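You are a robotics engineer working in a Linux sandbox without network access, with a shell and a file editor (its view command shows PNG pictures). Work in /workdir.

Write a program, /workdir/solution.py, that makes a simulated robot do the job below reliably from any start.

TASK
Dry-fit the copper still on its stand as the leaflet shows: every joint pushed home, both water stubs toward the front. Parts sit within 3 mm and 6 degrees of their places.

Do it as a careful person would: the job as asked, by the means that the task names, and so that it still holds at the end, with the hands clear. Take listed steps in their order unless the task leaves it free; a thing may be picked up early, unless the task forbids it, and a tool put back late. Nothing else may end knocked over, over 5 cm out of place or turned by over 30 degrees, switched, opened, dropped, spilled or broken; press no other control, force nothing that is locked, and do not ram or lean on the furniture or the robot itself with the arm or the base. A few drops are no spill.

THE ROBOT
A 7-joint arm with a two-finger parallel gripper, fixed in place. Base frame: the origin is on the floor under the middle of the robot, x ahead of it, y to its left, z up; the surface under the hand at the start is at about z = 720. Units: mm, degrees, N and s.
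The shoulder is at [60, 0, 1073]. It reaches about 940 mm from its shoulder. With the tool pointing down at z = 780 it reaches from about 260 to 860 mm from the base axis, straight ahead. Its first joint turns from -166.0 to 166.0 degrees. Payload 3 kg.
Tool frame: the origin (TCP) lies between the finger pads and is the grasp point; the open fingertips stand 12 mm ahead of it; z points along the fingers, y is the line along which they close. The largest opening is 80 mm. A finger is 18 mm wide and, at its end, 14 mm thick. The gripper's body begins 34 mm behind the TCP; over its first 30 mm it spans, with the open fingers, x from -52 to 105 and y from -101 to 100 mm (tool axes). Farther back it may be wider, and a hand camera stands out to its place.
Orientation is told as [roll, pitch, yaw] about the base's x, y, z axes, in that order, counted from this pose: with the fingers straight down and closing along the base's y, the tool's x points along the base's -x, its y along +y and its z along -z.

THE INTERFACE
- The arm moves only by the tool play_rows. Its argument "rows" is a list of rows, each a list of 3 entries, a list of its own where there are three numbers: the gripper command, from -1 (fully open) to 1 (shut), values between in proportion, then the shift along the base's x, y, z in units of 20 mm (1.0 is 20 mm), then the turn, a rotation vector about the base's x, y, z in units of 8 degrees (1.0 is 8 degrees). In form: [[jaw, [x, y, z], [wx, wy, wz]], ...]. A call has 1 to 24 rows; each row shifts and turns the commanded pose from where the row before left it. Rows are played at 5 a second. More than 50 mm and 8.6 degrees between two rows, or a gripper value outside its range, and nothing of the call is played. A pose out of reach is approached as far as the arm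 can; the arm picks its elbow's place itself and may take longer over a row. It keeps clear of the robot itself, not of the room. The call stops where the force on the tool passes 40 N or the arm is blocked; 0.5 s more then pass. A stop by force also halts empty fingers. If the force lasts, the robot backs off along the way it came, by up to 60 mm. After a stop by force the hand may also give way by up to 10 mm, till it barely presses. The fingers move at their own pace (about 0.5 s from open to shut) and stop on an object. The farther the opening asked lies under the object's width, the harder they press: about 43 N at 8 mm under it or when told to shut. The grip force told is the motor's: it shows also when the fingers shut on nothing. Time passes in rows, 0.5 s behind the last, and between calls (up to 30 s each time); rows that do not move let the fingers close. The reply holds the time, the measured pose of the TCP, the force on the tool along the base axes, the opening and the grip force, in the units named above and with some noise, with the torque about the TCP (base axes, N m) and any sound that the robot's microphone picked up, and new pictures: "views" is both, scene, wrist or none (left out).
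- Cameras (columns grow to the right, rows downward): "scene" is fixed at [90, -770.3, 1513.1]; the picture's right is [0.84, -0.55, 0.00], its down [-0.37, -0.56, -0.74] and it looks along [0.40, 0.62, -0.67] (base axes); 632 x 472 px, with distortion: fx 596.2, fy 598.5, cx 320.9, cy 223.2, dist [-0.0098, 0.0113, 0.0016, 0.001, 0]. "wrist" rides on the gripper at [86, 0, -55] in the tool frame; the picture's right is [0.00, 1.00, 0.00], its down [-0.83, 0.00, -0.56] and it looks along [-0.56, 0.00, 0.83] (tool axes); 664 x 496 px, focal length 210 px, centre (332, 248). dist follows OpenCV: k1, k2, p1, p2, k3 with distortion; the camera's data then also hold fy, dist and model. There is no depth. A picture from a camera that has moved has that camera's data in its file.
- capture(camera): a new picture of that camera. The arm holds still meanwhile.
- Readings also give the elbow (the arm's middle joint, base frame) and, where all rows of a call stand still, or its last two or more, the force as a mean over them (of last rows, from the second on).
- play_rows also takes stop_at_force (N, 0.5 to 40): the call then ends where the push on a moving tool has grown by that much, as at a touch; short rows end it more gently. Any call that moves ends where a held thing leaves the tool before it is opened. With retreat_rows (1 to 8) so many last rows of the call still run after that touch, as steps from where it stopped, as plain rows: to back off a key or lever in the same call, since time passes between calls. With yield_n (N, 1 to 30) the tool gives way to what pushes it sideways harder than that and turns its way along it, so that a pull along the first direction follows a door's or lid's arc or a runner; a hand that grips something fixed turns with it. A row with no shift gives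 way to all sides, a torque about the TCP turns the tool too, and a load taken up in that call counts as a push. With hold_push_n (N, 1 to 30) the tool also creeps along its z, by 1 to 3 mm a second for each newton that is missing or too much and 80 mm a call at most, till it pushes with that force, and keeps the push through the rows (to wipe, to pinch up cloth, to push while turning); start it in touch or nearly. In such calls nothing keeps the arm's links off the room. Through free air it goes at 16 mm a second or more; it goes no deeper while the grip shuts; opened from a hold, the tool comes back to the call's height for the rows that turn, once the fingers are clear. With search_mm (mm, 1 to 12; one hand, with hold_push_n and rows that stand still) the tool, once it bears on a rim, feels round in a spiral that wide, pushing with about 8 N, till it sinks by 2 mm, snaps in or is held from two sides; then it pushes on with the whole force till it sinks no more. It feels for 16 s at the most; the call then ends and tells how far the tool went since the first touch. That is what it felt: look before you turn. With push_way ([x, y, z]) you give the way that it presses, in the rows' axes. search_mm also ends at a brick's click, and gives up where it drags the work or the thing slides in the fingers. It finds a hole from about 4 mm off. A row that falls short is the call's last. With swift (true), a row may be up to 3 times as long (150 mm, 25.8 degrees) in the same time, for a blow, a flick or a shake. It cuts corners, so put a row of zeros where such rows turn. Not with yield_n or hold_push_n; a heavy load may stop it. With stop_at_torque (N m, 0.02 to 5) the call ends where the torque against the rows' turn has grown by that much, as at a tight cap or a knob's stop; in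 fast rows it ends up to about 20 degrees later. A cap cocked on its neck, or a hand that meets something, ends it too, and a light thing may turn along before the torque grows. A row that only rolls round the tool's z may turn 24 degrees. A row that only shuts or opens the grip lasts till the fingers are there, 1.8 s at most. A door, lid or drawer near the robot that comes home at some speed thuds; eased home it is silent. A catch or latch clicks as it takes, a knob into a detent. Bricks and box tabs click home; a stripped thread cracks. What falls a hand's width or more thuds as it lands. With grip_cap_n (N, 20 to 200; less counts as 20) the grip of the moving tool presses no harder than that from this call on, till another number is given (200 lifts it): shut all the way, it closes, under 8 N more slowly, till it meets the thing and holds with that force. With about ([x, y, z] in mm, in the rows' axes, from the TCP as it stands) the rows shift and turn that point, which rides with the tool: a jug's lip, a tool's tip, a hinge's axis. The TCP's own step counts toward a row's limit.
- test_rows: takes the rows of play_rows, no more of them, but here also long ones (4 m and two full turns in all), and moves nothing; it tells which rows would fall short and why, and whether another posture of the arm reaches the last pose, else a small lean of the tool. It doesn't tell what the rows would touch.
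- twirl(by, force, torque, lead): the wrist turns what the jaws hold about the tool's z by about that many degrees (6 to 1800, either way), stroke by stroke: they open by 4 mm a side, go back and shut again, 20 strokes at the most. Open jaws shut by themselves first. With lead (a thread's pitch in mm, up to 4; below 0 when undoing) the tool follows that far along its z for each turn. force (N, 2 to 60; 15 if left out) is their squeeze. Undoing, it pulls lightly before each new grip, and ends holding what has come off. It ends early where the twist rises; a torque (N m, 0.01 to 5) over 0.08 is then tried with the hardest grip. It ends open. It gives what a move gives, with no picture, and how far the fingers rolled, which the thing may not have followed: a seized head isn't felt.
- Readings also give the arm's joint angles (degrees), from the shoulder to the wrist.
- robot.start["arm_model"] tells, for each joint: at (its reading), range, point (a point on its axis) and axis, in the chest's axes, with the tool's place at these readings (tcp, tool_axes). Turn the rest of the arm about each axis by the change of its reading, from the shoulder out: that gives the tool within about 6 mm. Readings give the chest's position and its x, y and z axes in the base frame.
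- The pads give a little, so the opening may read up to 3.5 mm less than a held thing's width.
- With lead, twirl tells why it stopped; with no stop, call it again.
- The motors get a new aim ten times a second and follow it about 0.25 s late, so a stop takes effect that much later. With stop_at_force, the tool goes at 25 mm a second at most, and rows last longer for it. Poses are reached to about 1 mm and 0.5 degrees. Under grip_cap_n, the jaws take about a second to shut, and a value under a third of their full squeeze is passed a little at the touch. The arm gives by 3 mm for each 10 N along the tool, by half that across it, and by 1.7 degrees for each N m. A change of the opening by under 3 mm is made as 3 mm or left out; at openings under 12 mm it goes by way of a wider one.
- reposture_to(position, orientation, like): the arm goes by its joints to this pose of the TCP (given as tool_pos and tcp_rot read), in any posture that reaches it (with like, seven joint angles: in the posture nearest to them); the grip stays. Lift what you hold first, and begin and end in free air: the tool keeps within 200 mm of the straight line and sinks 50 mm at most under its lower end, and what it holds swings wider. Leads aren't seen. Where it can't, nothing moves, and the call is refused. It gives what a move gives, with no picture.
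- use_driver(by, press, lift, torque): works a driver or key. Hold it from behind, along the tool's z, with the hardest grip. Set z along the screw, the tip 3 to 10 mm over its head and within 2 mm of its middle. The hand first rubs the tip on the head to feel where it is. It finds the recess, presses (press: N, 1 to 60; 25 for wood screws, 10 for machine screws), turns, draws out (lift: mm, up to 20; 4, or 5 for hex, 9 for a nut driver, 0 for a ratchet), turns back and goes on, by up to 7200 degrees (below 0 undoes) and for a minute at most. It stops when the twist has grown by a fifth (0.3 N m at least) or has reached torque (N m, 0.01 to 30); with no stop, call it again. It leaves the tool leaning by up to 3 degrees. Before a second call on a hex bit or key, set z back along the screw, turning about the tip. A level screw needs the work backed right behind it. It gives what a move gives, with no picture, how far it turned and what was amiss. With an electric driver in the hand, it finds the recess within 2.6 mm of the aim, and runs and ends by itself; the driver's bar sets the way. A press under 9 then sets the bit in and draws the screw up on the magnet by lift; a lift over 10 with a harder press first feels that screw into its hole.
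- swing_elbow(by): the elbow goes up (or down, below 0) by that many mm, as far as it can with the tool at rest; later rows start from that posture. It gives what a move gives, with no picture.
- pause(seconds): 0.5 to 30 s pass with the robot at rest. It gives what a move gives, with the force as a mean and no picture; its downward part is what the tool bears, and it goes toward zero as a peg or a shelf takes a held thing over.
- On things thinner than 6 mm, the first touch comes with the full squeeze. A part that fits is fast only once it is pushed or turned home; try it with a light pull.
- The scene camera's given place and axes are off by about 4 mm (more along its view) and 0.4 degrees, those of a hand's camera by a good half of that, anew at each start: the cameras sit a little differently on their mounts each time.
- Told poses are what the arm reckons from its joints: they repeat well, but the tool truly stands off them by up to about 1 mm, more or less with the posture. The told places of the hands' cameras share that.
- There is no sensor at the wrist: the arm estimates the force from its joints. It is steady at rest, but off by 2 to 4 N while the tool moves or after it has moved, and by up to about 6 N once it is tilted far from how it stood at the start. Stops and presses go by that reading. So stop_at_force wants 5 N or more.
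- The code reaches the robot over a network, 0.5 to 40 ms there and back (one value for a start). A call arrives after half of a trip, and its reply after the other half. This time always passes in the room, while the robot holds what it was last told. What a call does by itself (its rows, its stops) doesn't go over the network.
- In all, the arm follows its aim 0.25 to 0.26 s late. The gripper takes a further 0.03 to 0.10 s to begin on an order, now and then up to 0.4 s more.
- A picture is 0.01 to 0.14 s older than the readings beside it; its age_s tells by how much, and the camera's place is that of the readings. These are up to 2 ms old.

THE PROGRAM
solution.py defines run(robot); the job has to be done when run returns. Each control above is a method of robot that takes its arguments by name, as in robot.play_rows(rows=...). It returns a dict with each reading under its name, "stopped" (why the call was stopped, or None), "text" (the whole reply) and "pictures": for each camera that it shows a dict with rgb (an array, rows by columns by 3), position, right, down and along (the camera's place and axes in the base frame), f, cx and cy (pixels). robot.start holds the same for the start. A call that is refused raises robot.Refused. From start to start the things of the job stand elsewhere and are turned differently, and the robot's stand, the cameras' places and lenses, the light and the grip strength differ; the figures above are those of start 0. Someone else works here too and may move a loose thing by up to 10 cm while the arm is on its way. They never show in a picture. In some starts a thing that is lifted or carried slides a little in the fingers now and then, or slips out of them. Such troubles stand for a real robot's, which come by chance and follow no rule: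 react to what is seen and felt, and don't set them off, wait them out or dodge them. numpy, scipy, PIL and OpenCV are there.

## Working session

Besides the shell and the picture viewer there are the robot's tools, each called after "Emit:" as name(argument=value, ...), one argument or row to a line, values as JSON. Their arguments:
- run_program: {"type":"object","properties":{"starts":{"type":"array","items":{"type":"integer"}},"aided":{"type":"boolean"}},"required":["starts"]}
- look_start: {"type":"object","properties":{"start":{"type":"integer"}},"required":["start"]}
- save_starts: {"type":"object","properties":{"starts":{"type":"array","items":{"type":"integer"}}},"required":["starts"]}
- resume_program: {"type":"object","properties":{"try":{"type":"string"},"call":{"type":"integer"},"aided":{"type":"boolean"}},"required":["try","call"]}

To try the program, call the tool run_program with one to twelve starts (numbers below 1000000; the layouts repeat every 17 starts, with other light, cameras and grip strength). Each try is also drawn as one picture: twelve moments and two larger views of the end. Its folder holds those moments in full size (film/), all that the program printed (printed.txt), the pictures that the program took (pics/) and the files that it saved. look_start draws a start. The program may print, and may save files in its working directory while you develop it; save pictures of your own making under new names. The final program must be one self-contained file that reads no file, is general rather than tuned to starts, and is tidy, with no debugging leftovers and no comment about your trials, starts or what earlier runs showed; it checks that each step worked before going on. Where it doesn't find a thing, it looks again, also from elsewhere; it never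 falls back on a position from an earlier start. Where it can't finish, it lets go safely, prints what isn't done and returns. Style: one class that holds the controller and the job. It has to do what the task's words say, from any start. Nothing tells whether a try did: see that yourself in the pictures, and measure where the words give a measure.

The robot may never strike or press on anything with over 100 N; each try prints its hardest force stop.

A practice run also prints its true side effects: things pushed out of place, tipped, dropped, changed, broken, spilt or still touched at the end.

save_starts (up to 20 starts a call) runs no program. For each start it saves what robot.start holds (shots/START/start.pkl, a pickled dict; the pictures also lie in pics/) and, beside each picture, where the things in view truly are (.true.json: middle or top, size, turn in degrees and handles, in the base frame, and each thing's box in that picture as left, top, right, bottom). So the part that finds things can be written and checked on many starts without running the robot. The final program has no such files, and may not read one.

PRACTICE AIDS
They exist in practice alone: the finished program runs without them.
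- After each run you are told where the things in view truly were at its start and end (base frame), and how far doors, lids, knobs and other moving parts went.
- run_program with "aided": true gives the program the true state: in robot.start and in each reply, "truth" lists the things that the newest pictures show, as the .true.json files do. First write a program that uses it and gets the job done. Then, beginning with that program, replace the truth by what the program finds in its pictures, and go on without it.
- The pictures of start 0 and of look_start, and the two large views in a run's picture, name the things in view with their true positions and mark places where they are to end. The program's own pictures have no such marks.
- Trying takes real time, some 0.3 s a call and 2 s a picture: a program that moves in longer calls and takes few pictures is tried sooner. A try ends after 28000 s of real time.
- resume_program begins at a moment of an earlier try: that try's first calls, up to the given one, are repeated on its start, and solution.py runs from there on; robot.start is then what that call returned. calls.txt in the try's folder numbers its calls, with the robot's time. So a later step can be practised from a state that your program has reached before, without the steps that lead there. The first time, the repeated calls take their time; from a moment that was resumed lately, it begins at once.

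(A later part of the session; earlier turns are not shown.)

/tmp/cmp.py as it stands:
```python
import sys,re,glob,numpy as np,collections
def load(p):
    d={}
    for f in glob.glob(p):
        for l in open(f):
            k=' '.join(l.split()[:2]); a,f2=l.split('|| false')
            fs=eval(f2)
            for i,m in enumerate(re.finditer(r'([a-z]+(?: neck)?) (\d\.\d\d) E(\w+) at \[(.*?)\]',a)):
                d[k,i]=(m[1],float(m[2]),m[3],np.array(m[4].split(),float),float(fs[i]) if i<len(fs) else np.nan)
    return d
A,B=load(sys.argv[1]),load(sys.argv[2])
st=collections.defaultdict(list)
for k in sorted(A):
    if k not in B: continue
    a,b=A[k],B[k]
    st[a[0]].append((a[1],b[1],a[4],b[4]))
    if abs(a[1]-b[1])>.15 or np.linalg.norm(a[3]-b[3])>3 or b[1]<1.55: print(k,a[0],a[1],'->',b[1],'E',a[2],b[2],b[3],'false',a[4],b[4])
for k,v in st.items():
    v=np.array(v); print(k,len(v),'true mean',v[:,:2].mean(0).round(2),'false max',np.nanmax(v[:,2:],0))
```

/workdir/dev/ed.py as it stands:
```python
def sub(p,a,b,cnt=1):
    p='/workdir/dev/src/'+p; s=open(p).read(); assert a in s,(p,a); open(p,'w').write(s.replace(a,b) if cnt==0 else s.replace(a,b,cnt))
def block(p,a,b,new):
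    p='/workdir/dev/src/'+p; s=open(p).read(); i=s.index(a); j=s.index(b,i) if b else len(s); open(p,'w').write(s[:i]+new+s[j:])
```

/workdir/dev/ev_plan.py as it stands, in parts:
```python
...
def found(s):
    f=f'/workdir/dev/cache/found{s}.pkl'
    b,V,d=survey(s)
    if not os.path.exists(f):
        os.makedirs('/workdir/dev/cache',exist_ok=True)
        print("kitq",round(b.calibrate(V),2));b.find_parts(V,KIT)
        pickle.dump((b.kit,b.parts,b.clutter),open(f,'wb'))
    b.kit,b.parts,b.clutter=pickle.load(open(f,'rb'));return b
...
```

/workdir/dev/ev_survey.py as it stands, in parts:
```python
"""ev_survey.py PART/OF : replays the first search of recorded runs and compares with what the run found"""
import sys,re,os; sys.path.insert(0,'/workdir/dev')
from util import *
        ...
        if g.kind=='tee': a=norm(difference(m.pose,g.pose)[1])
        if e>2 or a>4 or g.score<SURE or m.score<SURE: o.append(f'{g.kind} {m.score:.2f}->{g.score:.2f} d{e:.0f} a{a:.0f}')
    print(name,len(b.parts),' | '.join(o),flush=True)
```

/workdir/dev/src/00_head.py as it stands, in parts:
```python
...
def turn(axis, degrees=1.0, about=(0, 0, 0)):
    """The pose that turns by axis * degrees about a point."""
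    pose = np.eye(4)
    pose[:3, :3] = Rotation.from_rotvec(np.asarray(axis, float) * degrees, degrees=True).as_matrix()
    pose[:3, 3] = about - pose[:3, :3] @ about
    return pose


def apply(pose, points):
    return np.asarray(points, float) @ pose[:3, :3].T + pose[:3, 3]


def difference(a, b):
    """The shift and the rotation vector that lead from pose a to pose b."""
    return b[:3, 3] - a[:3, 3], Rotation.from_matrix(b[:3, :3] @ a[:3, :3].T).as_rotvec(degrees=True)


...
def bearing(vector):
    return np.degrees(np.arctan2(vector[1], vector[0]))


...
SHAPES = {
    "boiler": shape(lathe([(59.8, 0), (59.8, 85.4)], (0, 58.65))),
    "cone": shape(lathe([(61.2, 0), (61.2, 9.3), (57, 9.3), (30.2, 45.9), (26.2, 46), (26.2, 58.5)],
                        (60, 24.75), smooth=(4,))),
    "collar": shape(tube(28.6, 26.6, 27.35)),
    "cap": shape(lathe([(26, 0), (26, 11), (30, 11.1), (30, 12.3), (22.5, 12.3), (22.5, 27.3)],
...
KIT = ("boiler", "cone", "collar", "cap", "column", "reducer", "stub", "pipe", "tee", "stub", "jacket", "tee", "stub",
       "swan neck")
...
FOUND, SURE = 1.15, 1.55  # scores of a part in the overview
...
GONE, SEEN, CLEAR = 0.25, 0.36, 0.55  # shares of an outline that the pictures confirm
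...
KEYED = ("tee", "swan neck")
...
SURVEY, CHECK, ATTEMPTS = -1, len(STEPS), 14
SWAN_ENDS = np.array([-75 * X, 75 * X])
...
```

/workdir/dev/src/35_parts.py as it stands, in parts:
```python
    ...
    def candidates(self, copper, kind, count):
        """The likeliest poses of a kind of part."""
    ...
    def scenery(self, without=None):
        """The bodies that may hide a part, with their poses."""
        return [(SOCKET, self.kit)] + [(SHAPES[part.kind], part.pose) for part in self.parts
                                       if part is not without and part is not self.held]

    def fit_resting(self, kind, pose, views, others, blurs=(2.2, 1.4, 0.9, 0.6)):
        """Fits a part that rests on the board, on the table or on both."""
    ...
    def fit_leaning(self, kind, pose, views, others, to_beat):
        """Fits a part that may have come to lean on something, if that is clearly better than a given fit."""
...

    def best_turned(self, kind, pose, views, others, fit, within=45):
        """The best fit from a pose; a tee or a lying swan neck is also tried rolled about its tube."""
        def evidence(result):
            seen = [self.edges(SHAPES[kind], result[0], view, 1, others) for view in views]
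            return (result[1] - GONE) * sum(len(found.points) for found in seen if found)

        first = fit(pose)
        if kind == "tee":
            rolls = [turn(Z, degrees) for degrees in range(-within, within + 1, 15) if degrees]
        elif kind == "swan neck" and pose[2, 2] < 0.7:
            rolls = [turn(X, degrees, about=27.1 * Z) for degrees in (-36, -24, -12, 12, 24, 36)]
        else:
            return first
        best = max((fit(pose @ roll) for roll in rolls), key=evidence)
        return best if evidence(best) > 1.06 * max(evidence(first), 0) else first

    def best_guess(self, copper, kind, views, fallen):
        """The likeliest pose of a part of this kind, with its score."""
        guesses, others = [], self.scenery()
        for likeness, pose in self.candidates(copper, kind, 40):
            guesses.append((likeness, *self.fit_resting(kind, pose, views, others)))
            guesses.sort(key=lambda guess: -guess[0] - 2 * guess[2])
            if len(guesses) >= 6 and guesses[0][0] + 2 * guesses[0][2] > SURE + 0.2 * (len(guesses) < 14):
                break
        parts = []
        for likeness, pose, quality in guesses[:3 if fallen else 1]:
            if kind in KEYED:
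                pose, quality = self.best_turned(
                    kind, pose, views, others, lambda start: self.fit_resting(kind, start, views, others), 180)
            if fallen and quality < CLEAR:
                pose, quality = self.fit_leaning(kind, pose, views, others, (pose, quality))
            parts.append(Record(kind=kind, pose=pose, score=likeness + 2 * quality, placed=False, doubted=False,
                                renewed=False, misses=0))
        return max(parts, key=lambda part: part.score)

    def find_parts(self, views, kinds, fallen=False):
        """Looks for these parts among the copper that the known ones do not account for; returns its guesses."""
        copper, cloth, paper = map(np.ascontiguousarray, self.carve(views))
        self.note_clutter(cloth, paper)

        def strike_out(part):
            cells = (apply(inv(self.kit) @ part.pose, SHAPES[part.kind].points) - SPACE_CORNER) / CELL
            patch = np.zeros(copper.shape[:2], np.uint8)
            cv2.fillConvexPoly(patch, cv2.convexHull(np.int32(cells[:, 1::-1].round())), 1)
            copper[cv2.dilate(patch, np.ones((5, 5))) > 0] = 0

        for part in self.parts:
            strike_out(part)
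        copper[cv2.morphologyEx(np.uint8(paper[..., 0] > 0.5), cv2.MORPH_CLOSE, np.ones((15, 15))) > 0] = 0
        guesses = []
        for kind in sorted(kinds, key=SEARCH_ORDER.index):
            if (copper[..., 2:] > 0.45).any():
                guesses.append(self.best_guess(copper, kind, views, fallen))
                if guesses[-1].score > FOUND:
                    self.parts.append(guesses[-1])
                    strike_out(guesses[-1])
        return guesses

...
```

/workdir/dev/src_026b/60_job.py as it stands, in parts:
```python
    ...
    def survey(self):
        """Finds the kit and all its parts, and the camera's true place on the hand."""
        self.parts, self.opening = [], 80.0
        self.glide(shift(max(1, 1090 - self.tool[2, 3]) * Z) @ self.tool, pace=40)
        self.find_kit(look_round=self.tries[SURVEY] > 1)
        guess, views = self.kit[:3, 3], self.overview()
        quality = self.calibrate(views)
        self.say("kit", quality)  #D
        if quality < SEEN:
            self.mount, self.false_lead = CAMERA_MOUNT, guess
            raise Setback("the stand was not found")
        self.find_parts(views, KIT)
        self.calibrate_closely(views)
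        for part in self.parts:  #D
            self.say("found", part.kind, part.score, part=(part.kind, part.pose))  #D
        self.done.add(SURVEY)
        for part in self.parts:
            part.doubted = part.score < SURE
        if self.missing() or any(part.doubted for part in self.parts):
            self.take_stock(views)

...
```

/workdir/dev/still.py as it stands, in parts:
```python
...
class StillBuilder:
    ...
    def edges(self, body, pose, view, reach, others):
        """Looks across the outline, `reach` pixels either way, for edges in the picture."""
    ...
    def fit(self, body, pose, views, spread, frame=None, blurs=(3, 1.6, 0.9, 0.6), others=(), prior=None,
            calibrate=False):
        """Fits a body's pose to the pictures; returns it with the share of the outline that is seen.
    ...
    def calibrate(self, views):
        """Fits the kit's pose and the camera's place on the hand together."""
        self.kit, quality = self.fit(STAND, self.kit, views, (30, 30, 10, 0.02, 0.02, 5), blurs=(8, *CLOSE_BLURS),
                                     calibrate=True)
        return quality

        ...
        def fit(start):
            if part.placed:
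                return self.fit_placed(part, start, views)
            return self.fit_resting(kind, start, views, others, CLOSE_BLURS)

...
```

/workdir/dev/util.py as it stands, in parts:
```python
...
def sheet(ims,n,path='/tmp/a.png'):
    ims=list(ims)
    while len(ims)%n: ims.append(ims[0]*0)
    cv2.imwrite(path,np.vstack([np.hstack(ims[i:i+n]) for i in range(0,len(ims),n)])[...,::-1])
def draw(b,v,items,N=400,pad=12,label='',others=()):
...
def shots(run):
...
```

View /tmp/a.png

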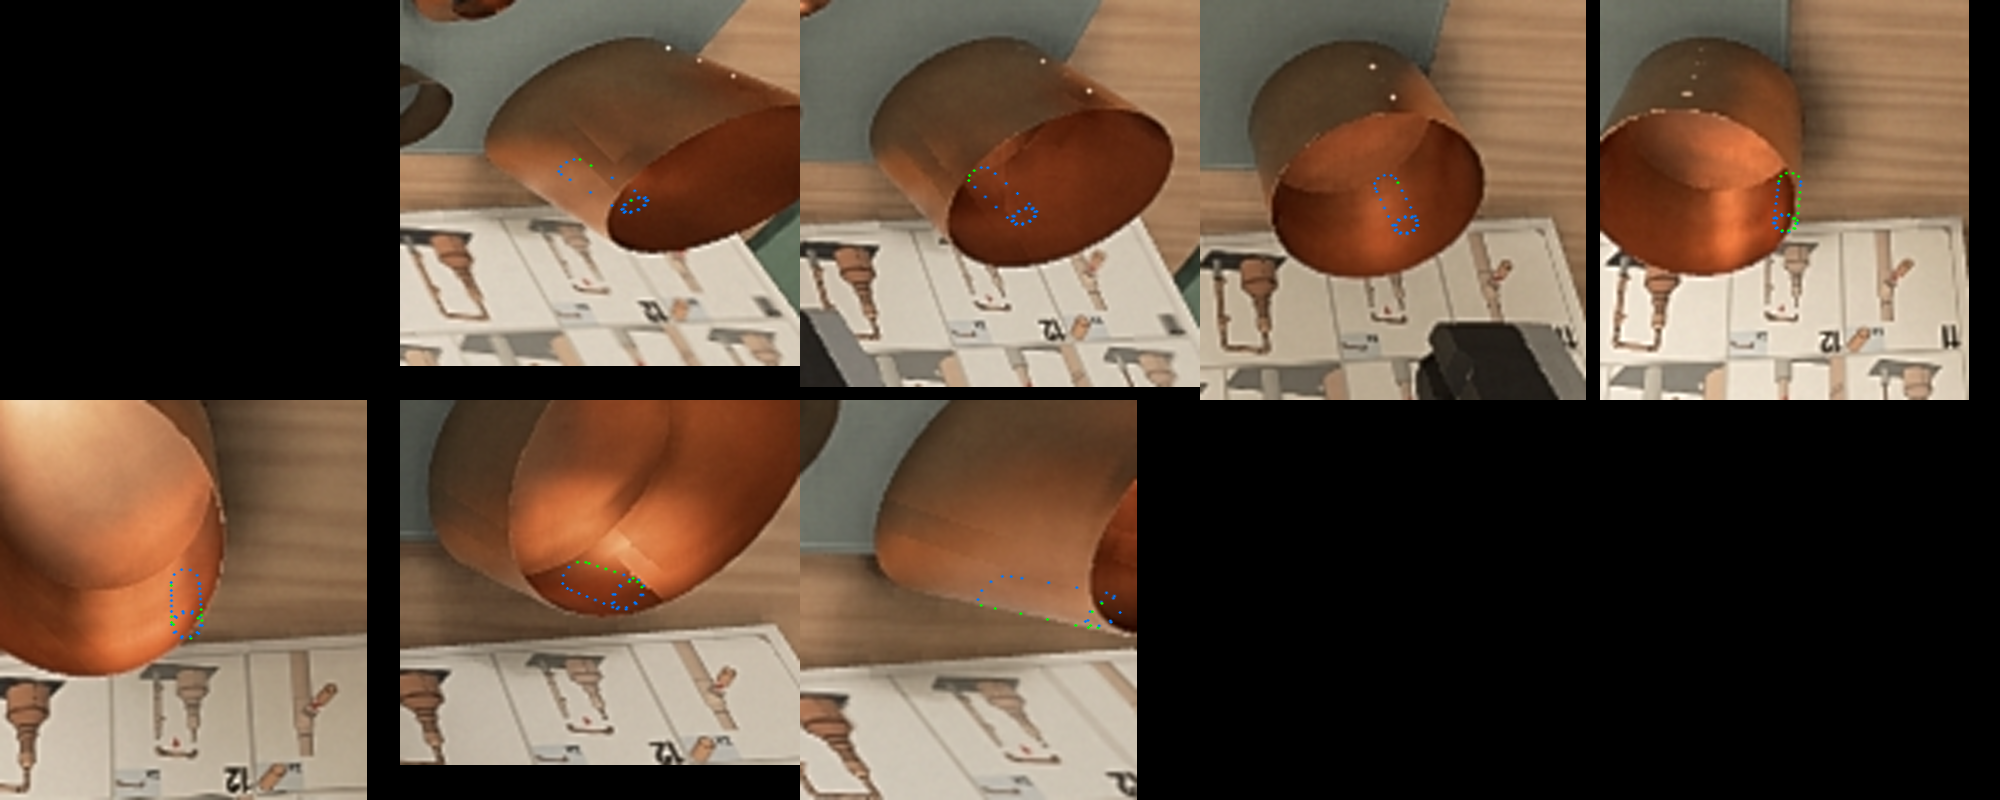

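```bash
cd /workdir; cat > /tmp/e.py <<'E'
import sys; sys.path.insert(0,'/workdir/dev')
from ed import *
block('35_parts.py','    def best_turned(','    def find_parts(','''    def best_turned(self, kind, pose, views, others, fit, within=45):
        """The best fit from a pose; a tee or a swan neck is also tried rolled about its tube, or rocked."""
        def evidence(result):
            return (result[1] - GONE) * sum(len(found.points) for found in self.sightings(kind, result[0], views, others))

        first = fit(pose)
        if kind == "tee":
            rolls = [turn(Z, degrees) for degrees in range(-within, within + 1, 15) if degrees]
        elif kind == "swan neck" and pose[2, 2] < 0.7:
            rolls = [turn(X, degrees, about=27.1 * Z) for degrees in (-36, -24, -12, 12, 24, 36)]
        elif kind == "swan neck":
            rolls = [turn(Y, degrees, about=end) for degrees in (-4.6, 4.6) for end in SWAN_ENDS]
        else:
            return first
        best = max((fit(pose @ roll) for roll in rolls), key=evidence)
        return best if evidence(best) > 1.06 * max(evidence(first), 0) else first

    def sightings(self, kind, pose, views, others):
        """A part's outline in each of the pictures in which some of it can be seen."""
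        return [found for view in views if (found := self.edges(SHAPES[kind], pose, view, 1, others))]

    def best_guess(self, copper, kind, views, fallen):
        """The likeliest part of this kind; a place that is hidden in most pictures counts for little."""
        def guess(likeness, pose, quality):
            exposure = sum(found.share for found in self.sightings(kind, pose, views, others))
            return Record(kind=kind, pose=pose, likeness=likeness, quality=quality, exposure=exposure,
                          score=(likeness + 2 * quality) * min(1, exposure / 2),
                          placed=False, doubted=False, renewed=False, misses=0)

        def refined(part):
            pose, quality = part.pose, part.quality
            if kind in KEYED:
                pose, quality = self.best_turned(
                    kind, pose, views, others, lambda start: self.fit_resting(kind, start, views, others), 180)
            if fallen and quality < CLEAR:
                pose, quality = self.fit_leaning(kind, pose, views, others, (pose, quality))
            return guess(part.likeness, pose, quality)

        guesses, others = [], self.scenery()
        for likeness, start in self.candidates(copper, kind, 40):
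            guesses.append(guess(likeness, *self.fit_resting(kind, start, views, others)))
            guesses.sort(key=lambda part: -part.score)
            if len(guesses) >= 6 and guesses[0].score > SURE + 0.2 * (len(guesses) < 14):
                break
        return max(map(refined, guesses[:3 if fallen else 1]), key=lambda part: part.score)

''')
E
python3 /tmp/e.py; python3 dev/mk.py; sed -i "s/if e>2 or a>4 or g.score<SURE or m.score<SURE: o.append(f'{g.kind} {m.score:.2f}->{g.score:.2f} d{e:.0f} a{a:.0f}')/if e>2 or a>4 or g.score<SURE or m.score<SURE or g.exposure<3.5: o.append(f'{g.kind} {m.score:.2f}->{g.score:.2f} d{e:.0f} a{a:.0f} x{g.exposure:.1f}')/" dev/ev_survey.py; export OMP_NUM_THREADS=1 OPENBLAS_NUM_THREADS=1; python3 dev/ev_survey.py 0/2 > /tmp/s0.txt 2>&1 & python3 dev/ev_survey.py 1/2 > /tmp/s1.txt 2>&1; wait; sort /tmp/s[01].txt | grep -v " 14 $"
```

```text
020_start121 14 stub 2.20->2.21 d0 a0 x3.3
020_start122 14 cone 1.95->1.95 d0 a0 x3.0
020_start123 14 cone 1.99->1.98 d0 a0 x3.0
020_start125 14 cone 1.94->1.94 d0 a0 x3.0 | reducer 2.18->2.19 d0 a0 x3.4
020_start126 14 cone 2.08->2.12 d0 a0 x3.3
020_start127 14 cone 1.86->1.87 d0 a0 x3.0
020_start128 14 cone 1.90->1.91 d0 a0 x3.0 | stub 1.56->1.55 d0 a0 x3.5
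020_start129 14 cone 2.25->2.27 d0 a0 x3.2
020_start130 14 cone 2.16->2.18 d0 a0 x3.3 | tee 2.14->2.05 d0 a0 x3.2
020_start131 14 cone 1.92->1.92 d0 a0 x3.0 | column 1.48->1.48 d0 a0 x8.1
020_start132 14 cone 1.92->1.92 d0 a0 x3.0 | tee 1.72->1.73 d0 a0 x3.3
021_start133 14 cone 1.93->1.96 d0 a0 x3.4 | column 1.45->1.56 d0 a0 x9.0 | tee 1.34->1.49 d0 a0 x7.6
021_start134 14 cone 2.07->2.07 d0 a0 x3.0 | reducer 2.04->2.04 d0 a0 x3.3
021_start135 14 cone 1.99->2.02 d0 a0 x3.1 | tee 1.79->1.82 d0 a0 x3.0
021_start136 14 cone 1.98->2.01 d0 a0 x3.2 | tee 1.50->1.62 d0 a0 x4.6
021_start137 14 tee 1.94->2.00 d0 a0 x3.0
021_start138 14 stub 2.25->2.25 d0 a0 x3.3
021_start139 14 cone 2.10->2.10 d0 a0 x3.2
025_start141 14 stub 1.93->1.79 d63 a90 x4.0
025_start142 14 cone 1.96->1.97 d0 a0 x3.0
025_start143 14 cone 2.02->2.06 d0 a0 x3.5
025_start144 14 cone 2.12->2.12 d0 a0 x3.0
025_start145 14 cone 2.02->2.02 d0 a0 x3.0
025_start146 14 cone 2.14->2.16 d0 a0 x3.2
025_start147 14 cone 1.97->1.99 d0 a0 x3.5 | tee 2.19->2.12 d0 a0 x3.2
025_start148 14 cone 1.65->1.65 d0 a0 x3.2 | swan neck 1.48->1.67 d0 a0 x4.5 | column 1.25->1.25 d0 a0 x7.7 | tee 1.69->1.52 d0 a0 x7.1
025_start149 14 cone 1.84->1.84 d0 a0 x3.0 | column 1.55->1.61 d0 a0 x8.0 | tee 1.71->1.68 d0 a0 x3.4
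025_start150 14 cone 2.15->2.19 d0 a0 x3.4
025_start151 14 cone 2.01->2.02 d0 a0 x3.0 | reducer 1.93->1.93 d0 a0 x3.4 | tee 1.51->1.60 d0 a0 x5.7
025_start152 14 cone 1.80->1.80 d0 a0 x3.2 | tee 1.89->1.94 d0 a0 x3.1
026_start153 14 cone 2.25->2.28 d0 a0 x3.3
026_start154 14 tee 1.91->1.98 d0 a0 x3.0
026_start155 14 tee 1.51->1.76 d0 a0 x5.1
026_start156 14 cone 1.98->1.97 d0 a0 x3.0
026_start157 14 cone 2.18->2.17 d0 a0 x3.1
026_start159 14 cone 2.01->2.02 d0 a0 x3.0 | tee 1.52->1.60 d0 a0 x6.2
026_start160 14 cone 1.83->1.84 d0 a0 x3.4
026_start161 14 cone 2.09->2.08 d0 a0 x3.0
026_start162 14 cone 2.09->2.10 d0 a0 x3.0
026_start164 14 cone 1.91->1.93 d0 a0 x3.4 | column 1.71->1.53 d0 a0 x7.3 | tee 1.90->1.85 d0 a0 x3.2 | tee 1.69->1.54 d0 a0 x7.2
```

```bash
cd /workdir; cat > /tmp/k.py <<'E'
import sys,re,os; sys.path.insert(0,'/workdir/dev')
from util import *
b,at,S=shots('026_start163')
views=[at(i) for i in range(9)]; k0=b.kit.copy(); at(30); k1=b.kit.copy()
print(difference(k1,k0), k1[:3,3], bearing(k1[:3,0]))
at(0)
print(b.calibrate(views), difference(k1,b.kit))
print(b.calibrate(views), difference(k1,b.kit))
E
python3 /tmp/k.py; grep -h "\] kit [01]" runs/02[0156]*/log.txt | awk '{print $6}' | sort | tr '\n' ' '
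```

```text
(array([ 66.6 , -88.55,   0.13]), array([0.  , 0.01, 1.02])) [385.4  392.55 731.87] -45.021627227255934
0.322413309824166 (array([ 74.25, -81.15,  -0.56]), array([ 0.01,  0.  , -0.02]))
0.3232182225424619 (array([ 70.5 , -81.28,  -1.67]), array([ 0.,  0., -0.]))
0.32 0.64 0.64 0.65 0.66 0.68 0.68 0.69 0.69 0.69 0.69 0.69 0.70 0.70 0.70 0.70 0.70 0.71 0.71 0.71 0.72 0.72 0.72 0.73 0.73 0.74 0.74 0.74 0.74 0.75 0.75 0.75 0.75 0.75 0.76 0.77 0.77 0.78 0.78 0.79 0.79 0.79 0.80 0.81 
```

```bash
cd /workdir; cat > /tmp/s.py <<'E'
import sys,re,os; sys.path.insert(0,'/workdir/dev')
from util import *
def centre(p):
    q=SHAPES[p.kind].points;return apply(inv(b.kit)@p.pose,(q.min(0)+q.max(0))/2)
name='025_start141'
b,at,S=shots(name); views=[at(i) for i in range(9)]; at(9); old=b.parts; b.parts=[]
print([(p.kind,round(p.score,2),centre(p).round()) for p in old[-5:]])
G=b.find_parts(views,KIT)
for p in G[-5:]: print(p.kind,round(p.score,2),round(p.likeness,2),round(p.quality,2),centre(p).round())
g=[p for p in G if p.kind=='stub'][1]
sheet([draw(b,v,[(SHAPES['stub'],g.pose) for g in G if g.kind=='stub'],pad=20) for v in views],5)
E
python3 /tmp/s.py
```

```text
[('stub', np.float64(1.93), array([344., -48.,  24.])), ('stub', np.float64(1.8), array([ 240., -100.,   16.])), ('stub', np.float64(2.14), array([-420.,  132.,   11.])), ('tee', np.float64(1.83), array([217., -10.,  29.])), ('tee', np.float64(1.56), array([395., -31.,  29.]))]
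stub 1.93 0.76 0.58 [344. -48.  24.]
stub 1.8 0.77 0.52 [ 240. -100.   16.]
stub 1.79 0.75 0.52 [ 310. -100.   16.]
tee 1.67 0.57 0.55 [217. -10.  29.]
tee 1.65 0.62 0.52 [395. -31.  29.]
```

```bash
cd /workdir; cat > /tmp/e.py <<'E'
import sys; sys.path.insert(0,'/workdir/dev')
from ed import *
sub('60_job.py','''        if quality < SEEN:
            self.mount, self.false_lead''','''        if quality < (CLEAR if self.tries[SURVEY] < 4 else SEEN):
            self.mount, self.false_lead''')
sub('35_parts.py','''            return (result[1] - GONE) * sum(len(found.points) for found in self.sightings(kind, result[0], views, others))
''','''            seen = self.sightings(kind, result[0], views, others)
            return (result[1] - GONE) * sum(len(found.points) for found in seen)
''')
E
python3 /tmp/e.py; python3 dev/mk.py; cat > /tmp/s4.py <<'E'
import sys,re,os; sys.path.insert(0,'/workdir/dev')
from util import *
k,n=map(int,sys.argv[1].split('/'))
runs=[r for r in sorted(glob.glob('/workdir/runs/02[156]_start*')) if os.path.exists(r+'/shots.pkl')]
for r in runs[k::n]:
    name=os.path.basename(r); b,at,S=shots(name)
    if len(S)<12: continue
    views=[at(i) for i in range(9)]; at(9)
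    if not b.parts: continue
    b.parts=[p for p in b.parts if p.kind not in ('stub','tee')]
    G=b.find_parts(views,['stub']*4)
    print(name,[round(float(g.score),2) for g in G],apply(inv(b.kit),G[3].pose[:3,3]).round(),flush=True)
E
export OMP_NUM_THREADS=1 OPENBLAS_NUM_THREADS=1; python3 /tmp/s4.py 0/2 > /tmp/s0.txt 2>&1 & python3 /tmp/s4.py 1/2 > /tmp/s1.txt 2>&1; wait; sort /tmp/s[01].txt
```

```text
021_start133 [1.99, 1.8, 1.7, 0.99] [238. 113.  -1.]
021_start134 [1.94, 1.89, 1.87, 1.1] [444.  45.  -4.]
021_start135 [1.96, 1.79, 1.77, 1.02] [ 373. -107.    0.]
021_start136 [2.02, 1.98, 1.97, 1.25] [448.  81. -13.]
021_start137 [1.91, 1.87, 1.86, 1.16] [ 392. -116.    0.]
021_start138 [2.25, 2.02, 1.92, 1.06] [438. -32.  -4.]
021_start139 [2.17, 1.95, 1.92, 1.18] [244. 155. -12.]
025_start141 [1.93, 1.8, 1.79, 1.14] [403. -31.   0.]
025_start142 [2.18, 2.01, 2.01, 1.34] [355. 134.  -4.]
025_start143 [1.97, 1.88, 1.88, 1.11] [353.  21.  -0.]
025_start144 [1.92, 1.87, 1.84, 1.21] [244. 146. -12.]
025_start145 [1.77, 1.67, 1.56, 1.23] [452.  58. -13.]
025_start146 [2.18, 1.83, 1.81, 1.17] [264. 159. -12.]
025_start147 [2.18, 1.99, 1.96, 1.18] [ 277. -173.   -0.]
025_start148 [1.93, 1.65, 1.59, 1.17] [ 232. -172.   -0.]
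025_start149 [1.91, 1.6, 1.58, 1.2] [ 268. -159.    0.]
025_start150 [2.29, 2.04, 2.02, 1.08] [235. 113.  -1.]
025_start151 [1.8, 1.75, 1.75, 1.14] [441.  47.  -4.]
025_start152 [1.86, 1.8, 1.8, 1.2] [ 372. -105.   -0.]
026_start153 [2.23, 2.11, 2.0, 1.25] [448.  80. -12.]
026_start154 [1.89, 1.89, 1.85, 1.03] [372. -99.   8.]
026_start155 [2.1, 1.78, 1.77, 1.22] [452. -11. -12.]
026_start156 [2.02, 1.91, 1.87, 1.02] [248. 153. -12.]
026_start157 [2.19, 2.02, 1.97, 1.27] [317. -39.   0.]
026_start158 [1.8, 1.7, 1.69, 1.14] [404. -31.  -0.]
026_start159 [2.02, 1.8, 1.77, 1.25] [352. 133.  -3.]
026_start160 [1.99, 1.86, 1.77, 1.08] [350.  26.  -1.]
026_start161 [1.99, 1.97, 1.92, 1.11] [243. 145. -12.]
026_start162 [2.01, 2.01, 1.87, 1.34] [451.  60. -13.]
026_start164 [1.77, 1.64, 1.62, 1.24] [ 277. -174.   -0.]
```

```bash
cd /workdir; export OMP_NUM_THREADS=1 OPENBLAS_NUM_THREADS=1; python3 dev/ev_stock.py /tmp/new0.txt 0/2 & python3 dev/ev_stock.py /tmp/new1.txt 1/2; wait;python3 /tmp/cmp.py '/tmp/old?.txt' '/tmp/new?.txt'
```

```text
Still running in the background as job /tmp/bash_jobs.1000/fea014daa238 (pid 10460).
```

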